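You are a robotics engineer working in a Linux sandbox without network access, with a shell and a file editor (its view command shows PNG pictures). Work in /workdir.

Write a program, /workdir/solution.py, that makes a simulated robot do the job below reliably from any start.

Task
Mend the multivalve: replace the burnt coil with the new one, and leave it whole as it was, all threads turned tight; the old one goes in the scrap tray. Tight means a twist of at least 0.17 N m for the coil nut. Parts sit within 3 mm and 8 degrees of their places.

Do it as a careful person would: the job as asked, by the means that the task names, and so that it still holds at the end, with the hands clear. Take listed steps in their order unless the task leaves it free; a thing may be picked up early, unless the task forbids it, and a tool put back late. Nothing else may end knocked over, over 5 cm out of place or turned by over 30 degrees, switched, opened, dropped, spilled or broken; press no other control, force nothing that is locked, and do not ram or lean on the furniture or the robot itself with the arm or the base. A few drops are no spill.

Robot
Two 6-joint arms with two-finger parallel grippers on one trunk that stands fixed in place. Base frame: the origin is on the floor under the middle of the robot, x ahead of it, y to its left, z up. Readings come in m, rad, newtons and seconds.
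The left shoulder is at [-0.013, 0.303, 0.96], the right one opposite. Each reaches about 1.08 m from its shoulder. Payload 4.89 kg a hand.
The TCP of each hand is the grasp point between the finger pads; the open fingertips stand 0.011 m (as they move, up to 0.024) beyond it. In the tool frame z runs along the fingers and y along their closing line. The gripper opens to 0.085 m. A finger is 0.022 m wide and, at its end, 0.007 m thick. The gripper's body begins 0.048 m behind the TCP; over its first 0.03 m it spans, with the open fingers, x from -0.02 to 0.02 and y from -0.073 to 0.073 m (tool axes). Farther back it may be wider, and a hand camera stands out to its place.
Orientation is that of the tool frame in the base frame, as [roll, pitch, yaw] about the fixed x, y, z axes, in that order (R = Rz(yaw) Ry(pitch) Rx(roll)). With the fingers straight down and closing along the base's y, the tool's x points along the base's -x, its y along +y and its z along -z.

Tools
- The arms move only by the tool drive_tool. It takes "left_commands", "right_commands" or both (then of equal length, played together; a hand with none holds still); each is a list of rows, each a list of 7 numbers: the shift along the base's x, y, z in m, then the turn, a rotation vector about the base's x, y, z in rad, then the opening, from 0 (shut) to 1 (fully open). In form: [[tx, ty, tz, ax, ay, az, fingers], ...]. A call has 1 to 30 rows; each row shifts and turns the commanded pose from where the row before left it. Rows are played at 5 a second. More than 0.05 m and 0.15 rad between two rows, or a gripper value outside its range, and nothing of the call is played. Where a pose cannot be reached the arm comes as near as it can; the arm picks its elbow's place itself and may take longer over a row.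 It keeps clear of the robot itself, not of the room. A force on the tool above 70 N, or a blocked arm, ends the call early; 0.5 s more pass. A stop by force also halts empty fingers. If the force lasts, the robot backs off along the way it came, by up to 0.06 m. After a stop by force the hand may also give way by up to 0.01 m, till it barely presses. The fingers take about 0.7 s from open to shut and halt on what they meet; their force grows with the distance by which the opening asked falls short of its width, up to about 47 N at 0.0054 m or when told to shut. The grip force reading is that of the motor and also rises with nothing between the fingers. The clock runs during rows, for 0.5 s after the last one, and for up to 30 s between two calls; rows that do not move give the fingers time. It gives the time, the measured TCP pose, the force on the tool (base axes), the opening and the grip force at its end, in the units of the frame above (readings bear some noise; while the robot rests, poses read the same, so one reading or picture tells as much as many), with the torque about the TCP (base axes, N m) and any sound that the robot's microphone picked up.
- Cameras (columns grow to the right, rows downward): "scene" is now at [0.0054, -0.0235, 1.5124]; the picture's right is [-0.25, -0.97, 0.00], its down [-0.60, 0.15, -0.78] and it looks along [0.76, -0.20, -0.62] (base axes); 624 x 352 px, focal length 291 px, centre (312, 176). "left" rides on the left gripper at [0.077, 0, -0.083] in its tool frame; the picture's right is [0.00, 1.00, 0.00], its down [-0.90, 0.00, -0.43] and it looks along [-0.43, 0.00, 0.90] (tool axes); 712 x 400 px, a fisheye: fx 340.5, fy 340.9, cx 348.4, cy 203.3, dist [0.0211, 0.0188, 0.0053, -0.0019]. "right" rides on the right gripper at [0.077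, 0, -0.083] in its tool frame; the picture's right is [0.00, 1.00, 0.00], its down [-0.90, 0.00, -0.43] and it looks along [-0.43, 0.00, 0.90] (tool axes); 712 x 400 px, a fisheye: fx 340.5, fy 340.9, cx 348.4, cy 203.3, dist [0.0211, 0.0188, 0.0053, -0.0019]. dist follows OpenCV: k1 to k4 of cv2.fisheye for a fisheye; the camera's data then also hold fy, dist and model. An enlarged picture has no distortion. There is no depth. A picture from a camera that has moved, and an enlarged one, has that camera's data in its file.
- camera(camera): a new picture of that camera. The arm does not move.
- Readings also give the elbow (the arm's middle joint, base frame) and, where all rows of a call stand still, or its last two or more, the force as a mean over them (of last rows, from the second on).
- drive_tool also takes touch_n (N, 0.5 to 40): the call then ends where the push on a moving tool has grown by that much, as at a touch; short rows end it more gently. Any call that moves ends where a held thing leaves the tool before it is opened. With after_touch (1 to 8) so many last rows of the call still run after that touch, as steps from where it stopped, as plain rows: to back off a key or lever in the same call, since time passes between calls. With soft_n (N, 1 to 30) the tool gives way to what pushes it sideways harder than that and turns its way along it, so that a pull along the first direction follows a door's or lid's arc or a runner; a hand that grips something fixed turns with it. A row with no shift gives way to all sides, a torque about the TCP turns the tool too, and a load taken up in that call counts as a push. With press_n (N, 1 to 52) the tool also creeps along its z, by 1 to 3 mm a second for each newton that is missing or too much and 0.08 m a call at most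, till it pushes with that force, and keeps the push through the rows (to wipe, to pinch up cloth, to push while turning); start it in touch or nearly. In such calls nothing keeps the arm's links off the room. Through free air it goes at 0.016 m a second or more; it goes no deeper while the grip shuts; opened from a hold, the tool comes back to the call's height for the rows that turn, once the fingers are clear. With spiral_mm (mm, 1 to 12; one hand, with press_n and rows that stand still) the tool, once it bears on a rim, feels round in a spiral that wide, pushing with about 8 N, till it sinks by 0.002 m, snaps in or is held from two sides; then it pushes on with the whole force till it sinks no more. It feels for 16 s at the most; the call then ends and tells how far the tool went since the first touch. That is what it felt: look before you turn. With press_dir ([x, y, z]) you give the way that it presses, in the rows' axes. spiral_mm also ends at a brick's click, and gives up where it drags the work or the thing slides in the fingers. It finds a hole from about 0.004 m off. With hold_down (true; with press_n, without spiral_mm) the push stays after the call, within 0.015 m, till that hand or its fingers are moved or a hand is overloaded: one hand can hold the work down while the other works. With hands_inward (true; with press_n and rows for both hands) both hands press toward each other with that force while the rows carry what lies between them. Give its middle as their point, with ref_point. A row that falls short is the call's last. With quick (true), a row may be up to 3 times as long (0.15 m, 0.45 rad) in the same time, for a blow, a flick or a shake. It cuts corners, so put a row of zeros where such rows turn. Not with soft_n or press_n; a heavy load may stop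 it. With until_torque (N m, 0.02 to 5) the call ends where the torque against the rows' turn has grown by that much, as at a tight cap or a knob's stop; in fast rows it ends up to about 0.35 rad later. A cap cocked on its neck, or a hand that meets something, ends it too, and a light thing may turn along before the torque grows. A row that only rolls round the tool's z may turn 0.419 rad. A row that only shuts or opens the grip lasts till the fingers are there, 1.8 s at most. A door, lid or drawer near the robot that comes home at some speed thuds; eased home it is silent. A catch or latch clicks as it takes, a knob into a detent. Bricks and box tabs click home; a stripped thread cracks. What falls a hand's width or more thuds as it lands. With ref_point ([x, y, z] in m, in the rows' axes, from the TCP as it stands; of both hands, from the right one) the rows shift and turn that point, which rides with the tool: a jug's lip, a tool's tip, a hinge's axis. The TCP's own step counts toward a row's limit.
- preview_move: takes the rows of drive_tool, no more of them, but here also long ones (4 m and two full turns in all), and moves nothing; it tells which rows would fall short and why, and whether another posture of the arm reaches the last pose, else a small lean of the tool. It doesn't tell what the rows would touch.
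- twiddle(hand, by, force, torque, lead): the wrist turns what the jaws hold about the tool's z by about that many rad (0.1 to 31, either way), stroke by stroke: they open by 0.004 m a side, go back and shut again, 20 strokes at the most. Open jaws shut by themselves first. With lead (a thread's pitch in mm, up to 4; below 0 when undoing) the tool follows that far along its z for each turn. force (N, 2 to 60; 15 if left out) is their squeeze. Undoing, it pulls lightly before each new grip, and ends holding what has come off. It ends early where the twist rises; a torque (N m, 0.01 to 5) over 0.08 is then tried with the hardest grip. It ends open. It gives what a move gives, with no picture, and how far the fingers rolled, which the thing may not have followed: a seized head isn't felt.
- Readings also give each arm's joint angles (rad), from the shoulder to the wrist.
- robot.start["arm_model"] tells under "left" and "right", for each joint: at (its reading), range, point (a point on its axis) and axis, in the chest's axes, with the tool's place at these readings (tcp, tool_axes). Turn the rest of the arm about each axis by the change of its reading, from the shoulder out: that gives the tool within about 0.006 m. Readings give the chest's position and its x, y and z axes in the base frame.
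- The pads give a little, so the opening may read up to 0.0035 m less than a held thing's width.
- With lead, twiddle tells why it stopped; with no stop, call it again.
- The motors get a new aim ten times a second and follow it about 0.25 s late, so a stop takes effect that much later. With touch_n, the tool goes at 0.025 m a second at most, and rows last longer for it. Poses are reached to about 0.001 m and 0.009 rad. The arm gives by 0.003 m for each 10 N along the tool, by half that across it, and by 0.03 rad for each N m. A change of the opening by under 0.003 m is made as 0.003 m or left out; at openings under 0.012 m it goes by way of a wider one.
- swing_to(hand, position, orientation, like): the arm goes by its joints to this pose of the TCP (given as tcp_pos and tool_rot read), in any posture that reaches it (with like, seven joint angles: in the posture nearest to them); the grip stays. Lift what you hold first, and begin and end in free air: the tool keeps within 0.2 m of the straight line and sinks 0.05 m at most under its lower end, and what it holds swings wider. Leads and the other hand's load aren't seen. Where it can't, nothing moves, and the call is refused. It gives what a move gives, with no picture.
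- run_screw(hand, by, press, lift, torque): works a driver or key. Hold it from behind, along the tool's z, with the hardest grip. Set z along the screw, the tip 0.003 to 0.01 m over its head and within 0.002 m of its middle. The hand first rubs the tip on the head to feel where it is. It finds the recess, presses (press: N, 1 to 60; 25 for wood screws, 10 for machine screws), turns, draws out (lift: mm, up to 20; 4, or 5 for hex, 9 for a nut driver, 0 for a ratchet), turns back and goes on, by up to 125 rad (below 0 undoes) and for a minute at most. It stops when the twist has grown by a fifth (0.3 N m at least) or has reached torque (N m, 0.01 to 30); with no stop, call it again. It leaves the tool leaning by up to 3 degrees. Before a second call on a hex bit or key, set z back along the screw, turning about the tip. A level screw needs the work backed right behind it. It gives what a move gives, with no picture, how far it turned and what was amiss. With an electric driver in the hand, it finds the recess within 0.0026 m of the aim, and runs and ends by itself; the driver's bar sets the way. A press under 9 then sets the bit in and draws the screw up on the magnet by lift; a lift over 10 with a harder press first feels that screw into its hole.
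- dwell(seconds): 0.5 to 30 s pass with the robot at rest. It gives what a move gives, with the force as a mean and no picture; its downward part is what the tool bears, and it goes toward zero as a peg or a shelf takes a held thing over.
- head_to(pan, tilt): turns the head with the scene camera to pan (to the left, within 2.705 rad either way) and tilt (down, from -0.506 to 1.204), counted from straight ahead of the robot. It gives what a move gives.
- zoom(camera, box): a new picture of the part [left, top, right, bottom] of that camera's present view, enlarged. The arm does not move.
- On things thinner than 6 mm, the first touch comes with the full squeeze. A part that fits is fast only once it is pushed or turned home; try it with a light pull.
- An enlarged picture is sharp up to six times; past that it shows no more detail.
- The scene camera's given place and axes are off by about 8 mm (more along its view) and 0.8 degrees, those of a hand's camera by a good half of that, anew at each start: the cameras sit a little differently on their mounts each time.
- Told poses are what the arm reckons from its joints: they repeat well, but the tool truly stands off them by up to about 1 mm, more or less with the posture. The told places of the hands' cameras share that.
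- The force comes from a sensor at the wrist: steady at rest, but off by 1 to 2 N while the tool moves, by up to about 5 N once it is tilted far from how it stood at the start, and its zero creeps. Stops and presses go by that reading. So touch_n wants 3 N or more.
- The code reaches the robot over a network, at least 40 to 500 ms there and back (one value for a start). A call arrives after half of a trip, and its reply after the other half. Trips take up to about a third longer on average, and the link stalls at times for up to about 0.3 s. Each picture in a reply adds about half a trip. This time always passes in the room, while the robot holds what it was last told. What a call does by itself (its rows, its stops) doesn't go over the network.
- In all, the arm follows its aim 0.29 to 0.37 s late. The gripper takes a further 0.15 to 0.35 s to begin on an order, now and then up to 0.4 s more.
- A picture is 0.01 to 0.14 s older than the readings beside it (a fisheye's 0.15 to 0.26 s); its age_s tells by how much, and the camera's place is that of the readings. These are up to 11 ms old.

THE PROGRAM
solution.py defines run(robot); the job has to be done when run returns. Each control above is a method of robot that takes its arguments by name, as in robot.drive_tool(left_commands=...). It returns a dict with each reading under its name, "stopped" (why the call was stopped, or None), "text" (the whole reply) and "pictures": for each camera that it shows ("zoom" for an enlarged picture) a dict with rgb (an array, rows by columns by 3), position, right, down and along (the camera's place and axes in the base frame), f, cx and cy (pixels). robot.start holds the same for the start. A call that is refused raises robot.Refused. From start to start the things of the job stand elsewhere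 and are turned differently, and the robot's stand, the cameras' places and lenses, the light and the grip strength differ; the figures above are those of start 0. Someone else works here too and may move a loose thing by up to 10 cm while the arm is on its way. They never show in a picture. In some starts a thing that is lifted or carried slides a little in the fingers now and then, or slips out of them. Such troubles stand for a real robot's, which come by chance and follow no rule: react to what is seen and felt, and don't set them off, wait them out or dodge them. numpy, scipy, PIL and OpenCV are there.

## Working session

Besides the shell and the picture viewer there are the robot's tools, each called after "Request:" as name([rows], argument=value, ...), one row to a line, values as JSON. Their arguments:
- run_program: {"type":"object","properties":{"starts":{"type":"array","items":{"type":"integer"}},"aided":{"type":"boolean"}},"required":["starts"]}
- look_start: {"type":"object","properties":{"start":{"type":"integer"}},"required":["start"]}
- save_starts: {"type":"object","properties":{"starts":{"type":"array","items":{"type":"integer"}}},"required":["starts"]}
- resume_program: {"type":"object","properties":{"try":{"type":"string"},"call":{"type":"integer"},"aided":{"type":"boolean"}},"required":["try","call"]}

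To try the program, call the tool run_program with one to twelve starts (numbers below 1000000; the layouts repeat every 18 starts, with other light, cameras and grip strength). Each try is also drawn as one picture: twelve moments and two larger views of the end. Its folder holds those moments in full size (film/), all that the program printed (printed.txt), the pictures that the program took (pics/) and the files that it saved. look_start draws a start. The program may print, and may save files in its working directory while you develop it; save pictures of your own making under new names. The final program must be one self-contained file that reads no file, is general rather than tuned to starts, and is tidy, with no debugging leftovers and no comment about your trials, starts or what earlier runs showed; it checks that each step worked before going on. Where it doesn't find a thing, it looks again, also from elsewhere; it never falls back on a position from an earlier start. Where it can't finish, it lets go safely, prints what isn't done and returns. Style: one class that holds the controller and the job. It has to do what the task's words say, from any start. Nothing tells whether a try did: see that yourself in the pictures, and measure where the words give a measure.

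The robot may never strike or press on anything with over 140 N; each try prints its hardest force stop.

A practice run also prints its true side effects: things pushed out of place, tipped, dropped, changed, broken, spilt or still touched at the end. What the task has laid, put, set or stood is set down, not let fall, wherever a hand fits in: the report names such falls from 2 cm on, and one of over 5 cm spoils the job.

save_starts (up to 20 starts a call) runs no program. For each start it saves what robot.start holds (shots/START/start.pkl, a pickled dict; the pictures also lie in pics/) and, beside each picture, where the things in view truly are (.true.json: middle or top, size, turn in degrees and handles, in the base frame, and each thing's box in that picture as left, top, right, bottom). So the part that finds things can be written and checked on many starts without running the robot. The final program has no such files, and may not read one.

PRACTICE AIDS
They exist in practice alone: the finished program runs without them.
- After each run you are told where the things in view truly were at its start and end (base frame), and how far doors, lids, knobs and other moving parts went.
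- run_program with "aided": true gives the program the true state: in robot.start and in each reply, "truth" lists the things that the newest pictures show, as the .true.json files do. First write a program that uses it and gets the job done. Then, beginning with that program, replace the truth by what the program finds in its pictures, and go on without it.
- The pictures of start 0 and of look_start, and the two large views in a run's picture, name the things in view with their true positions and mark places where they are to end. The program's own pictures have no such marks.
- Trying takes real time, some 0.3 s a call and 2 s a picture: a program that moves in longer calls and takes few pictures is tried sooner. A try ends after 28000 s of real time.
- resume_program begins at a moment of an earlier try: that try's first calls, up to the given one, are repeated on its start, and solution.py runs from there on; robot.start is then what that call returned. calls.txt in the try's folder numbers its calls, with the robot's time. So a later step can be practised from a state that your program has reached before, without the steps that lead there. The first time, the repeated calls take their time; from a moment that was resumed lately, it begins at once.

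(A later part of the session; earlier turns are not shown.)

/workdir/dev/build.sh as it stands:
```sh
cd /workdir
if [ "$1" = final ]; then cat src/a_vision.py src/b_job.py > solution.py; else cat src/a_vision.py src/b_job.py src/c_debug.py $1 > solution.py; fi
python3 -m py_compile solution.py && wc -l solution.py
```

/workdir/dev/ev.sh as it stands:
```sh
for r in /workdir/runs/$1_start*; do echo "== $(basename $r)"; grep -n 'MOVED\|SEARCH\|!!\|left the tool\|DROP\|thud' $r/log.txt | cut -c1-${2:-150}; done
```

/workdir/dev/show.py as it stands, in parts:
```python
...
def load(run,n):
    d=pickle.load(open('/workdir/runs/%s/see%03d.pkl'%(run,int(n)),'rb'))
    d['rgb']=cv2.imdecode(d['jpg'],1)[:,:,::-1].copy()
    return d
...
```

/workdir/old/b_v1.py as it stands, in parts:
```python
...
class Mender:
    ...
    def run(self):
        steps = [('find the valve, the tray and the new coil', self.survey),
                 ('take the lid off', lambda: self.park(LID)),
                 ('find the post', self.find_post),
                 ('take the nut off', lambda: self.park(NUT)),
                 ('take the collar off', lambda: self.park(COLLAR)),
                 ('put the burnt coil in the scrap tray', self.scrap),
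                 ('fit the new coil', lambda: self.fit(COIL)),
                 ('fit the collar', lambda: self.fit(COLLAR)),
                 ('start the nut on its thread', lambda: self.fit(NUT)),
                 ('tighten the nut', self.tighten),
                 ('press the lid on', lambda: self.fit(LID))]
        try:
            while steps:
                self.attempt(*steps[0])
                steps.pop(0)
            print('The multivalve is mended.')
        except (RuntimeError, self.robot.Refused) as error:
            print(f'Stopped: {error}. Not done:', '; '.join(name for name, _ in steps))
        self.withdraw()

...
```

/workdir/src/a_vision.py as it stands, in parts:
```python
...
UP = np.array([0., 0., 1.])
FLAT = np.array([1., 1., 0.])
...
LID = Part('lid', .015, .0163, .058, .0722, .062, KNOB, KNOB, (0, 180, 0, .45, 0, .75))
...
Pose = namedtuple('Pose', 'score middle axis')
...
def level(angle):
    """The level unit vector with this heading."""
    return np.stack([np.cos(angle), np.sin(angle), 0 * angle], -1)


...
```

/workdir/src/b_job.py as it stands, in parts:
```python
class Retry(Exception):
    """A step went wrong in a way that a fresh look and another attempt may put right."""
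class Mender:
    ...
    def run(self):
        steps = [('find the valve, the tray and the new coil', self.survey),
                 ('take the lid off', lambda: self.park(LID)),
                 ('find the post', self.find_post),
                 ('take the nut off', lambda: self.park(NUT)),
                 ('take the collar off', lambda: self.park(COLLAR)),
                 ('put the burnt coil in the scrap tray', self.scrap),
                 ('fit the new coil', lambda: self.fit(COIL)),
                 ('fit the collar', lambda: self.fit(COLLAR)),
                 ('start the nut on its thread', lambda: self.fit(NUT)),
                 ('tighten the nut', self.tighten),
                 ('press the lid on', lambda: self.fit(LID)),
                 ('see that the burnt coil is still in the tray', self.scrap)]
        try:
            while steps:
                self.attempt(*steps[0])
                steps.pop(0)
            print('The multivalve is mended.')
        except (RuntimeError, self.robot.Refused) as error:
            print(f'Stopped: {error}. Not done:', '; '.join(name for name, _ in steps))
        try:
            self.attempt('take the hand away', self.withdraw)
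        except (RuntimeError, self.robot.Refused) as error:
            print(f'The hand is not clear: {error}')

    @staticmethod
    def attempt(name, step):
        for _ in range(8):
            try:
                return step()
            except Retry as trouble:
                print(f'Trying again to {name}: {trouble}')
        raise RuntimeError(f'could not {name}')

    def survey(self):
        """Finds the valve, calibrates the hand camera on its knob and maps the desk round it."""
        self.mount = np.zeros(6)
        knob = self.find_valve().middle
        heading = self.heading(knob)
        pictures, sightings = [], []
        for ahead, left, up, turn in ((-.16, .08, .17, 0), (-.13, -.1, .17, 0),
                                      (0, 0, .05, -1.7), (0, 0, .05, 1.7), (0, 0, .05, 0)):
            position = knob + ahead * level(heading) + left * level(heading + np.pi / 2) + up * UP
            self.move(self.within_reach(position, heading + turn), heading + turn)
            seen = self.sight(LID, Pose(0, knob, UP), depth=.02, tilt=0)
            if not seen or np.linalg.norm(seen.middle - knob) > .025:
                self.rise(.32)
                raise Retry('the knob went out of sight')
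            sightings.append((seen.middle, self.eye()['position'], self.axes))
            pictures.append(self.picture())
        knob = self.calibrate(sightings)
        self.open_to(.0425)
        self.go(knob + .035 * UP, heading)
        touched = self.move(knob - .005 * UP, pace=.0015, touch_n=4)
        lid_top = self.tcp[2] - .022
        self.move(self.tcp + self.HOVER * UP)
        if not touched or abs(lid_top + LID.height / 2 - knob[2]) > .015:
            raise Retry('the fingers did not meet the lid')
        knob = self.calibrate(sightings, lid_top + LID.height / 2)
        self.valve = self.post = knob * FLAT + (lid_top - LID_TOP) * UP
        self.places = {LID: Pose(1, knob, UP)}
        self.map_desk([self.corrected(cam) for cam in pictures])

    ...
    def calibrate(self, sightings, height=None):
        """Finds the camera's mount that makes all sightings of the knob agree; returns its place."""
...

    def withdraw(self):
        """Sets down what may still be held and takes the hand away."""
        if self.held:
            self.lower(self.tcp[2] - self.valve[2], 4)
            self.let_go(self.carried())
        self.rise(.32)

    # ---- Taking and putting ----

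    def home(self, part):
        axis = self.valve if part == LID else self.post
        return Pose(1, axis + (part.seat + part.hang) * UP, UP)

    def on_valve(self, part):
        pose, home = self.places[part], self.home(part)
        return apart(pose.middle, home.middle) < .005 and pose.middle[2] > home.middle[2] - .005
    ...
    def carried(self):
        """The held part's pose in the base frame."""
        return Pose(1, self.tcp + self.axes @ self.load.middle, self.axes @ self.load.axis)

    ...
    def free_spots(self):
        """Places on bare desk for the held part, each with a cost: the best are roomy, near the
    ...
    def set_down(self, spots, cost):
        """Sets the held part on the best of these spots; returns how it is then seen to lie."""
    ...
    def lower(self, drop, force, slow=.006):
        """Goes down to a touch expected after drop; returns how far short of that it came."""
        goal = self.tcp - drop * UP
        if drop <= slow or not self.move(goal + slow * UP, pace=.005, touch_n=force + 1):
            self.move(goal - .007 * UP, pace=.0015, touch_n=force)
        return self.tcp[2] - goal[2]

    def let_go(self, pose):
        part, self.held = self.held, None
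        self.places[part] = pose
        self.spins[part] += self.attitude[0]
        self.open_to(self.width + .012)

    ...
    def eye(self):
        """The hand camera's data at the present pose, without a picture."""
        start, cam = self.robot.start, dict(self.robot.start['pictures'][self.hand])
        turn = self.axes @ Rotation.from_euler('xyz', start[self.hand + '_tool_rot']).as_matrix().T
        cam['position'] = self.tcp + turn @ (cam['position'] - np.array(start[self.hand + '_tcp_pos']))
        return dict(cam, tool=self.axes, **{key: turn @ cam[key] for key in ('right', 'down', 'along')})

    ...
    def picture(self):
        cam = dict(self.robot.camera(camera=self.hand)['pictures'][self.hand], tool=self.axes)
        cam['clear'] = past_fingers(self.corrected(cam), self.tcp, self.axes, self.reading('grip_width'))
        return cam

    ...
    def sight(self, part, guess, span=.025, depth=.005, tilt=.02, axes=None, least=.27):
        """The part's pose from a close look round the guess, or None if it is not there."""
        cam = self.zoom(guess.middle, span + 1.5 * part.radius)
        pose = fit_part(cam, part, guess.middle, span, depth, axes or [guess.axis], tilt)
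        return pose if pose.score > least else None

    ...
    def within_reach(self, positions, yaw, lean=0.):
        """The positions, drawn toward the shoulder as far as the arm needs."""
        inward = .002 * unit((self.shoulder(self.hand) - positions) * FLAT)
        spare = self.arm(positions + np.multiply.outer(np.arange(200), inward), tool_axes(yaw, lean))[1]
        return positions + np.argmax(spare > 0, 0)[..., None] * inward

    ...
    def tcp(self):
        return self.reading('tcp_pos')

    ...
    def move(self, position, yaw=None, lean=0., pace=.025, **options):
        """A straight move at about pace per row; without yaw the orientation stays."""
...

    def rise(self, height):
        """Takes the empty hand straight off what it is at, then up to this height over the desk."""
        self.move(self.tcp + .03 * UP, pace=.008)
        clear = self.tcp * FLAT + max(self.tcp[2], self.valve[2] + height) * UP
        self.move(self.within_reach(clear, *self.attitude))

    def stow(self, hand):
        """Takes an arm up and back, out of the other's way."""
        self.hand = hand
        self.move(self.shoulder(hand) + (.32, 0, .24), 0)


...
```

```bash
cd /workdir && sh dev/ev.sh 018
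```

```text
== 018_start18
64:  MOVED coin [0.738, 0.26, 0.768] -> [0.71, 0.25, 0.768] tilt 0
402:  MOVED coin [0.71, 0.25, 0.768] -> [0.738, 0.26, 0.768] tilt 0
== 018_start19
== 018_start20
== 018_start21
== 018_start22
13:  !! survey Retry('the knob went out of sight')
26:  !! survey Retry('the knob went out of sight')
40:  !! survey Retry('the knob went out of sight')
54:  !! survey Retry('the knob went out of sight')
68:  !! survey Retry('the knob went out of sight')
81:  !! survey Retry('the knob went out of sight')
94:  !! survey Retry('the knob went out of sight')
107:  !! survey Retry('the knob went out of sight')
== 018_start23
== 018_start24
== 018_start25
47:      STOP stopped in row 9 (right hand): the held thing left the tool; the commanded pose is now the measured one ['heard: thud']
49:SEARCH lid t=72
60:  !! park Retry('the lid slipped out of the fingers')
181:SEARCH nut t=287
192:  !! lower Retry('the nut slipped out of the fingers')
193:  !! park Retry('the nut slipped out of the fingers')
302:  MOVED coil [0.78, -0.442, 0.772] -> [0.724, -0.475, 0.772] tilt 0
304:SEARCH new coil t=473
== 018_start26
== 018_start27
== 018_start28
22:  !! calibrate Retry('the views of the knob disagree')
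23:  !! survey Retry('the views of the knob disagree')
36:  !! survey Retry('the knob went out of sight')
284:  MOVED sealing collar [0.879, 0.126, 0.769] -> [0.822, 0.089, 0.769] tilt 0
286:SEARCH collar t=485
337:      STOP stopped in row 6 (left hand): the held thing left the tool; the commanded pose is now the measured one ['heard: thud']
339:SEARCH nut t=590
352:  !! fit Retry('the nut slipped out of the fingers')
== 018_start29
```

```bash
cd /workdir && sed -n 1,13p runs/018_start22/log.txt | grep -v '^      ' | cut -c1-150; sed -n 1,36p runs/018_start28/log.txt | grep 'see#' | cut -c1-150; sed -n '44,48p;176,191p' runs/018_start25/log.txt | cut -c1-160; sed -n 335,338p runs/018_start28/log.txt | cut -c1-130; python3 dev/show.py /tmp/a.png 4 380 018_start22:2,3,5,6 018_start28:3,5,7,9
```

```text
SURVEY  t=0
    wide#1
    see#2 lid 0.42 [814.9 251.3 878.8] d [4.9 1.3 -15.4] ax [0.000 0.000 1.000] ERR [-1.1 -4.7 -6.2] tilt 0 yaw -46.0 0.3s
    see#3 lid 0.47 [814.3 252.3 878.1] d [-0.6 1.0 -0.7] ax [0.000 0.000 1.000] ERR [-1.7 -3.7 -6.9] tilt 0 yaw -46.0 0.3s
    wide#4
    see#5 lid 0.25 [809.9 250.0 881.9] d [-4.9 -1.3 3.0] ax [0.000 0.000 1.000] ERR [-6.1 -6.0 -3.1] tilt 0 yaw -46.0 0.3s
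  !! survey Retry('the knob went out of sight')
    see#2 lid 0.47 [758.8 312.1 894.3] d [-1.2 2.1 0.1] ax [0.000 0.000 1.000] ERR [-0.2 -8.9 -3.7] tilt 0 yaw -47.0 0.4s
    see#3 lid 0.56 [757.4 311.3 894.9] d [-1.4 -0.8 0.6] ax [0.000 0.000 1.000] ERR [-1.6 -9.7 -3.1] tilt 0 yaw -47.0 0.3s
    see#5 lid 0.28 [754.7 308.4 901.3] d [-4.1 -3.7 7.0] ax [0.000 0.000 1.000] ERR [-4.3 -12.6 3.3] tilt 0 yaw -47.0 0.3s
    see#7 lid 0.46 [751.4 321.4 894.2] d [-7.4 9.2 -0.1] ax [0.000 0.000 1.000] ERR [-7.6 0.4 -3.8] tilt 0 yaw -47.0 0.3s
    see#9 lid 0.52 [767.0 321.8 894.3] d [8.2 9.7 -0.0] ax [0.000 0.000 1.000] ERR [8.0 0.8 -3.7] tilt 0 yaw -47.0 0.4s
    see#11 lid 0.47 [759.1 312.6 894.1] d [0.3 0.5 -0.2] ax [0.000 0.000 1.000] ERR [0.1 -8.4 -3.9] tilt 0 yaw -47.0 0.3s
    see#14 lid 0.47 [759.2 312.3 894.3] d [-0.8 2.3 0.1] ax [0.000 0.000 1.000] ERR [0.2 -8.7 -3.7] tilt 0 yaw -47.0 0.4s
    see#15 lid 0.56 [757.5 311.1 895.3] d [-1.6 -1.2 1.1] ax [0.000 0.000 1.000] ERR [-1.5 -9.9 -2.7] tilt 0 yaw -47.0 0.3s
    see#17 lid 0.25 [750.9 306.8 905.8] d [-8.3 -5.5 11.5] ax [0.000 0.000 1.000] ERR [-8.1 -14.2 7.8] tilt 0 yaw -47.0 0.3s
      61.6 n2 [0.0 0.0 0.0] at [812.4 -303.9 911.1] [-0.020 -0.004] F [-0.6 -2.7 0.9] Mz -0.02 w 29.7 g 36 
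      64.7 n12 [0.0 0.0 25.0] at [811.6 -303.4 936.1] [-0.020 -0.004] F [-0.3 -0.2 -0.9] Mz -0.01 w 29.7 g 36  heard: pop
      66.8 n7 [0.0 0.0 42.9] at [811.9 -303.3 979.0] [-0.020 -0.004] F [-0.6 -0.3 -1.4] Mz -0.01 w 29.7 g 36 
      STOP stopped in row 9 (right hand): the held thing left the tool; the commanded pose is now the measured one ['heard: thud']
      72.1 n2 [0.0 0.0 0.0] at [920.3 -451.1 978.7] [-0.185 0.003] F [-1.0 0.2 1.0] Mz 0.01 w 42.2 g 0 
      280.6 n2 [0.3 -0.3 -7.6] at [946.0 -274.7 817.4] [0.007 0.006] F [-0.3 0.1 0.3] Mz 0.01 w 24.4 g 35 
      281.7 n2 [0.2 0.9 -0.1] at [946.3 -273.7 817.4] [0.016 -0.001] F [0.0 -0.4 0.5] Mz 0.02 w 24.4 g 35 
LOWER  t=282
      STOP stopped in row 6 (right hand): the force on the to 
      286.6 n2 [0.0 0.0 0.0] at [946.4 -273.5 792.8] [0.016 0.000] F [-0.5 0.2 1.0] Mz 0.01 w 37.0 g 0 
SEARCH nut t=287
      289.0 n8 [-17.8 -2.9 163.6] at [928.4 -276.6 956.9] [0.016 0.000] F [-0.5 -0.2 -0.2] Mz -0.01 w 37.0 g 0 
      290.1 n2 [1.2 -1.4 -0.5] at [929.4 -278.0 955.6] [0.016 -0.002] F [-0.8 0.8 0.2] Mz 0.01 w 37.0 g 0 
      291.2 n2 [0.2 0.0 0.8] at [930.0 -278.0 956.9] [0.016 -0.000] F [-0.5 0.0 0.2] Mz 0.00 w 37.0 g 0 
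      292.3 n2 [-0.4 0.0 -0.5] at [930.2 -277.8 955.9] [0.009 -0.002] F [-0.2 0.5 0.1] Mz 0.01 w 37.0 g 0 
    wide#32
    see#33 nut 0.50 [946.9 -255.5 762.7] d [-0.4 0.1 0.3] ax [-0.010 0.012 1.000] ERR [0.9 -0.5 -0.3] tilt 0 yaw -25.0 0.7s
      326.0 n20 [-3.1 10.7 0.5] at [926.9 -267.3 956.7] [1.618 0.000] F [-1.0 0.0 0.1] Mz -0.01 w 37.0 g 0 
    wide#34
    see#35 nut 0.55 [946.1 -255.9 761.6] d [-0.7 -0.4 -1.0] ax [0.006 0.005 1.000] ERR [0.1 -0.9 -1.4] tilt 0 yaw -25.0 0.3s
      326.0 n6 [0.0 0.0 -29.0] at [926.9 -267.3 956.7] [1.618 0.000] F [-1.0 0.0 0.1] Mz -0.01 w 37.0 g 0 {'touch_n': 5}
      582.1 n2 [0.0 0.0 0.0] at [819.0 170.9 789.1] [-0.150 0.003] F [0.0 -0.7 0.9] Mz 0.01 w 24.8 g 46 
      584.5 n7 [0.0 0.0 25.0] at [818.7 170.9 814.1] [-0.150 0.003] F [-0.2 -0.6 -0.2] Mz 0.01 w 24.8 g 46 
      STOP stopped in row 6 (left hand): the held thing left the tool; the commanded pose is now the measured one ['heard: thud']
      589.6 n2 [0.0 0.0 0.0] at [818.9 171.0 925.0] [-0.150 0.003] F [-0.1 -0.5 0.3] Mz -0.02 w 36.8 g 0 
```

View /tmp/a.png

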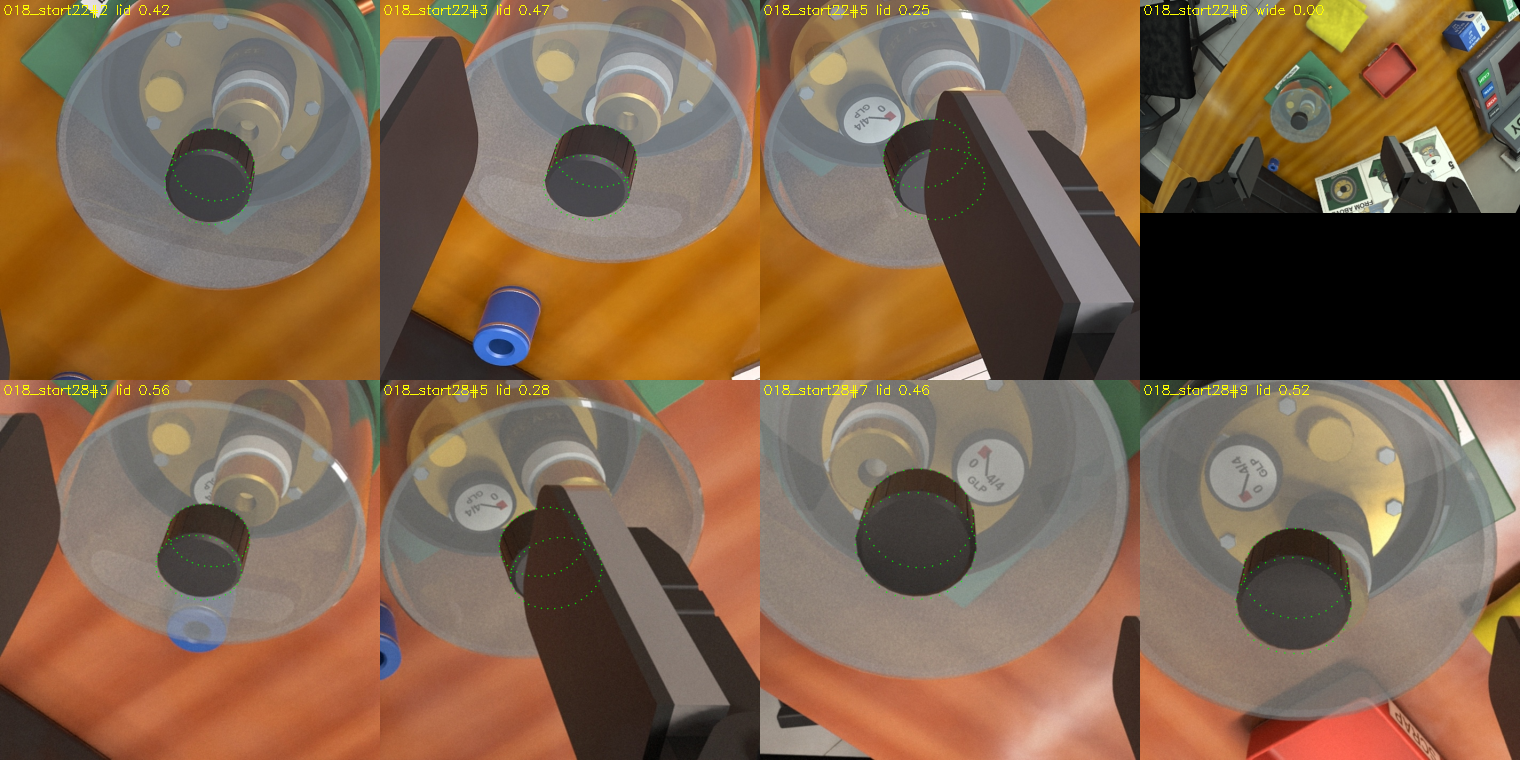

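```bash
cd /workdir && python3 - <<'E'
p='src/b_job.py'; s=open(p).read()
a=s.index("        for ahead, left, up, turn in (("); b=s.index("        knob = self.calibrate(sightings)\n")
s=s[:a]+'''        for ahead, left, up, turn in ((-.16, .08, .17, -.15), (-.13, -.1, .17, .35),
                                      (0, 0, .05, -1.7), (0, 0, .05, 1.7), (0, 0, .05, 0)):
            position = knob + ahead * level(heading) + left * level(heading + np.pi / 2) + up * UP
            self.move(self.within_reach(position, heading + turn), heading + turn)
            seen = self.sight(LID, Pose(0, knob, UP), depth=.02, tilt=0, least=.3)
            if seen:
                sightings.append((seen.middle, self.eye()['position'], self.axes))
            elif up < .1:
                self.rise(.32)
                raise Retry('the knob went out of sight')
            pictures.append(self.picture())
'''+s[b:]
open(p,'w').write(s)
E
cat runs/01[678]_*/log.txt | grep 'see#[0-9]* lid' | awk '{print $1,$3}' | awk '{n=substr($1,5)+0; if(n<=13) print n,$2}' | sort -k1,1n -k2,2 | awk '{c[$1]++; if(c[$1]<=8) l[$1]=l[$1]" "$2} END{for(k in l) print k,c[k],l[k]}' | sort -n; grep -h mount runs/01[678]_*/log.txt | awk 'NR%2==0' | cut -d']' -f1
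```

```text
2 24  0.42 0.43 0.45 0.45 0.46 0.46 0.46 0.47
3 24  0.47 0.50 0.50 0.51 0.52 0.52 0.52 0.52
5 24  0.25 0.28 0.28 0.32 0.32 0.34 0.35 0.35
7 24  0.41 0.41 0.41 0.42 0.43 0.43 0.43 0.43
8 1  0.47
9 23  0.43 0.44 0.44 0.45 0.45 0.45 0.46 0.47
10 1  0.26
11 23  0.40 0.41 0.42 0.42 0.43 0.43 0.43 0.44
12 1  0.42
13 23  0.44 0.45 0.45 0.45 0.45 0.45 0.46 0.46
  mount [-0.5 2.9 -0.4 -3.0 -4.0 7.7
  mount [7.3 1.7 -0.4 -3.3 -2.3 -2.9
  mount [-3.1 5.4 3.6 1.1 -2.3 -0.1
  mount [-1.5 -2.8 7.1 0.2 -4.4 4.8
  mount [1.8 2.5 0.3 -7.6 5.4 5.2
  mount [1.0 2.9 4.5 0.7 5.2 -2.1
  mount [3.6 -3.6 -3.4 0.2 5.7 1.7
  mount [2.5 2.8 2.0 3.6 1.6 -7.0
  mount [3.5 -1.0 -1.8 1.8 -10.0 -2.3
  mount [-1.2 -2.8 -0.0 0.8 7.1 -5.3
  mount [1.6 -1.4 1.3 -2.4 -3.8 2.2
  mount [2.1 1.9 0.5 -4.2 -0.6 -3.3
  mount [2.5 3.2 -8.9 4.3 6.2 2.8
  mount [-1.4 0.3 -0.1 -0.2 -6.3 -3.1
  mount [5.7 0.8 -3.6 -4.9 -3.0 -14.8
  mount [-6.4 0.9 7.2 0.1 0.8 -3.6
  mount [4.8 3.1 -0.0 9.6 4.7 2.3
  mount [-1.9 -0.7 11.1 -8.5 9.1 4.1
  mount [-5.9 -3.4 9.6 -5.5 5.4 6.0
  mount [-0.2 4.0 -1.7 -3.6 8.5 -3.3
  mount [0.8 1.9 1.0 -2.7 -4.8 5.2
  mount [0.0 6.6 -3.2 -2.4 -0.4 -11.1
  mount [-7.7 0.5 6.4 3.1 -0.5 1.6
```

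```bash
cd /workdir && grep -h 'wide#' runs/017_start1/log.txt | tr -d '\n '; echo; grep -h 'wide#' runs/017_start2/log.txt | tr -d '\n '; echo;  grep -h 'wide#' runs/017_start4/log.txt | tr -d '\n '; echo; python3 - <<'E'
import sys; sys.path.insert(0,'/workdir/dev')
from show import *
d=load('017_start1',14); print(d['truth']['housing lid'])
d=load('017_start1',13); print(d['truth']['housing lid'])
E
grep -n 'camera\|zoom' runs/017_start1/calls.txt | sed -n 12,16p | cut -c1-120;  python3 dev/show.py /tmp/a.png 2 712 017_start1:21,25 017_start2:21 017_start4:34
```

```text
wide#1wide#4wide#6wide#8wide#10wide#12wide#14wide#21wide#25wide#35wide#45wide#55wide#65
wide#1wide#4wide#6wide#8wide#10wide#12wide#14wide#21wide#28wide#34wide#43wide#53wide#63
wide#1wide#4wide#6wide#8wide#10wide#12wide#14wide#21wide#26wide#29wide#34wide#42wide#50wide#59wide#63wide#70wide#78wide#86wide#90wide#97wide#105wide#114wide#120wide#127
{'name': 'housing lid', 'centre': [0.942, 0.593, 0.806], 'size': [0.116, 0.116, 0.08], 'yaw': -36.0, 'tilt': 162, 'foot_top_z': [0.747, 0.864]}
{'name': 'housing lid', 'centre': [0.79, 0.353, 0.865], 'size': [0.116, 0.116, 0.08], 'yaw': -42.0, 'tilt': 0, 'foot_top_z': [0.825, 0.905]}
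20:20 35.6 s camera
29:29 50.6 s zoom
45:45 76.5 s camera
46:46 91.3 s zoom
47:47 91.8 s zoom
```

View /tmp/a.png

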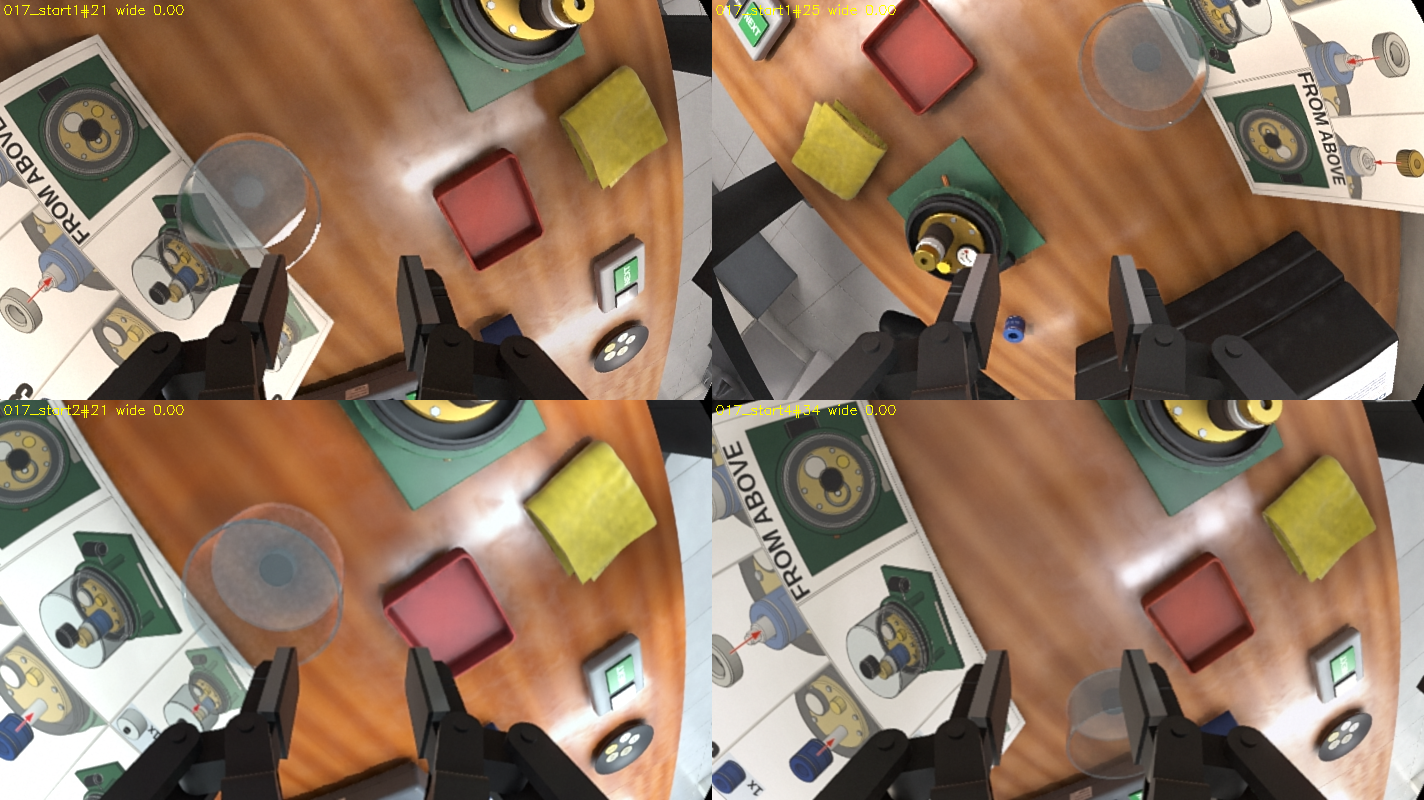

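```bash
cd /workdir && python3 - <<'E'
p='src/b_job.py'; s=open(p).read()
a=s.index("        try:\n            self.attempt('take the hand away'"); b=s.index("    @staticmethod")
s=s[:a]+'''        for step in (('put down what is held', self.put_down), ('take the hand away', self.withdraw)):
            try:
                self.attempt(*step)
            except (RuntimeError, self.robot.Refused) as error:
                print(f'Not done: {step[0]} ({error})')

'''+s[b:]
a=s.index("    def withdraw"); b=s.index("    # ---- Taking and putting")
s=s[:a]+'''    def put_down(self):
        if self.held:
            self.set_down(*self.free_spots())

    def withdraw(self):
        """Takes the hand up and away, first lowering whatever it still holds onto what is below."""
        if self.held:
            self.lower(self.tcp[2] - self.valve[2], 4)
            self.let_go(self.carried())
        self.move(self.tcp + .03 * UP, pace=.008)
        clear = self.tcp * FLAT + max(self.tcp[2], self.valve[2] + .32) * UP
        self.move(self.within_reach(clear, *self.attitude))

'''+s[b:]
a=s.index("    def rise"); b=s.index("    def stow")
s=s[:a]+s[b:]
s=s.replace("self.rise(.32)","self.withdraw()")
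open(p,'w').write(s)
E
sh dev/build.sh
```

```text
1196 solution.py
```

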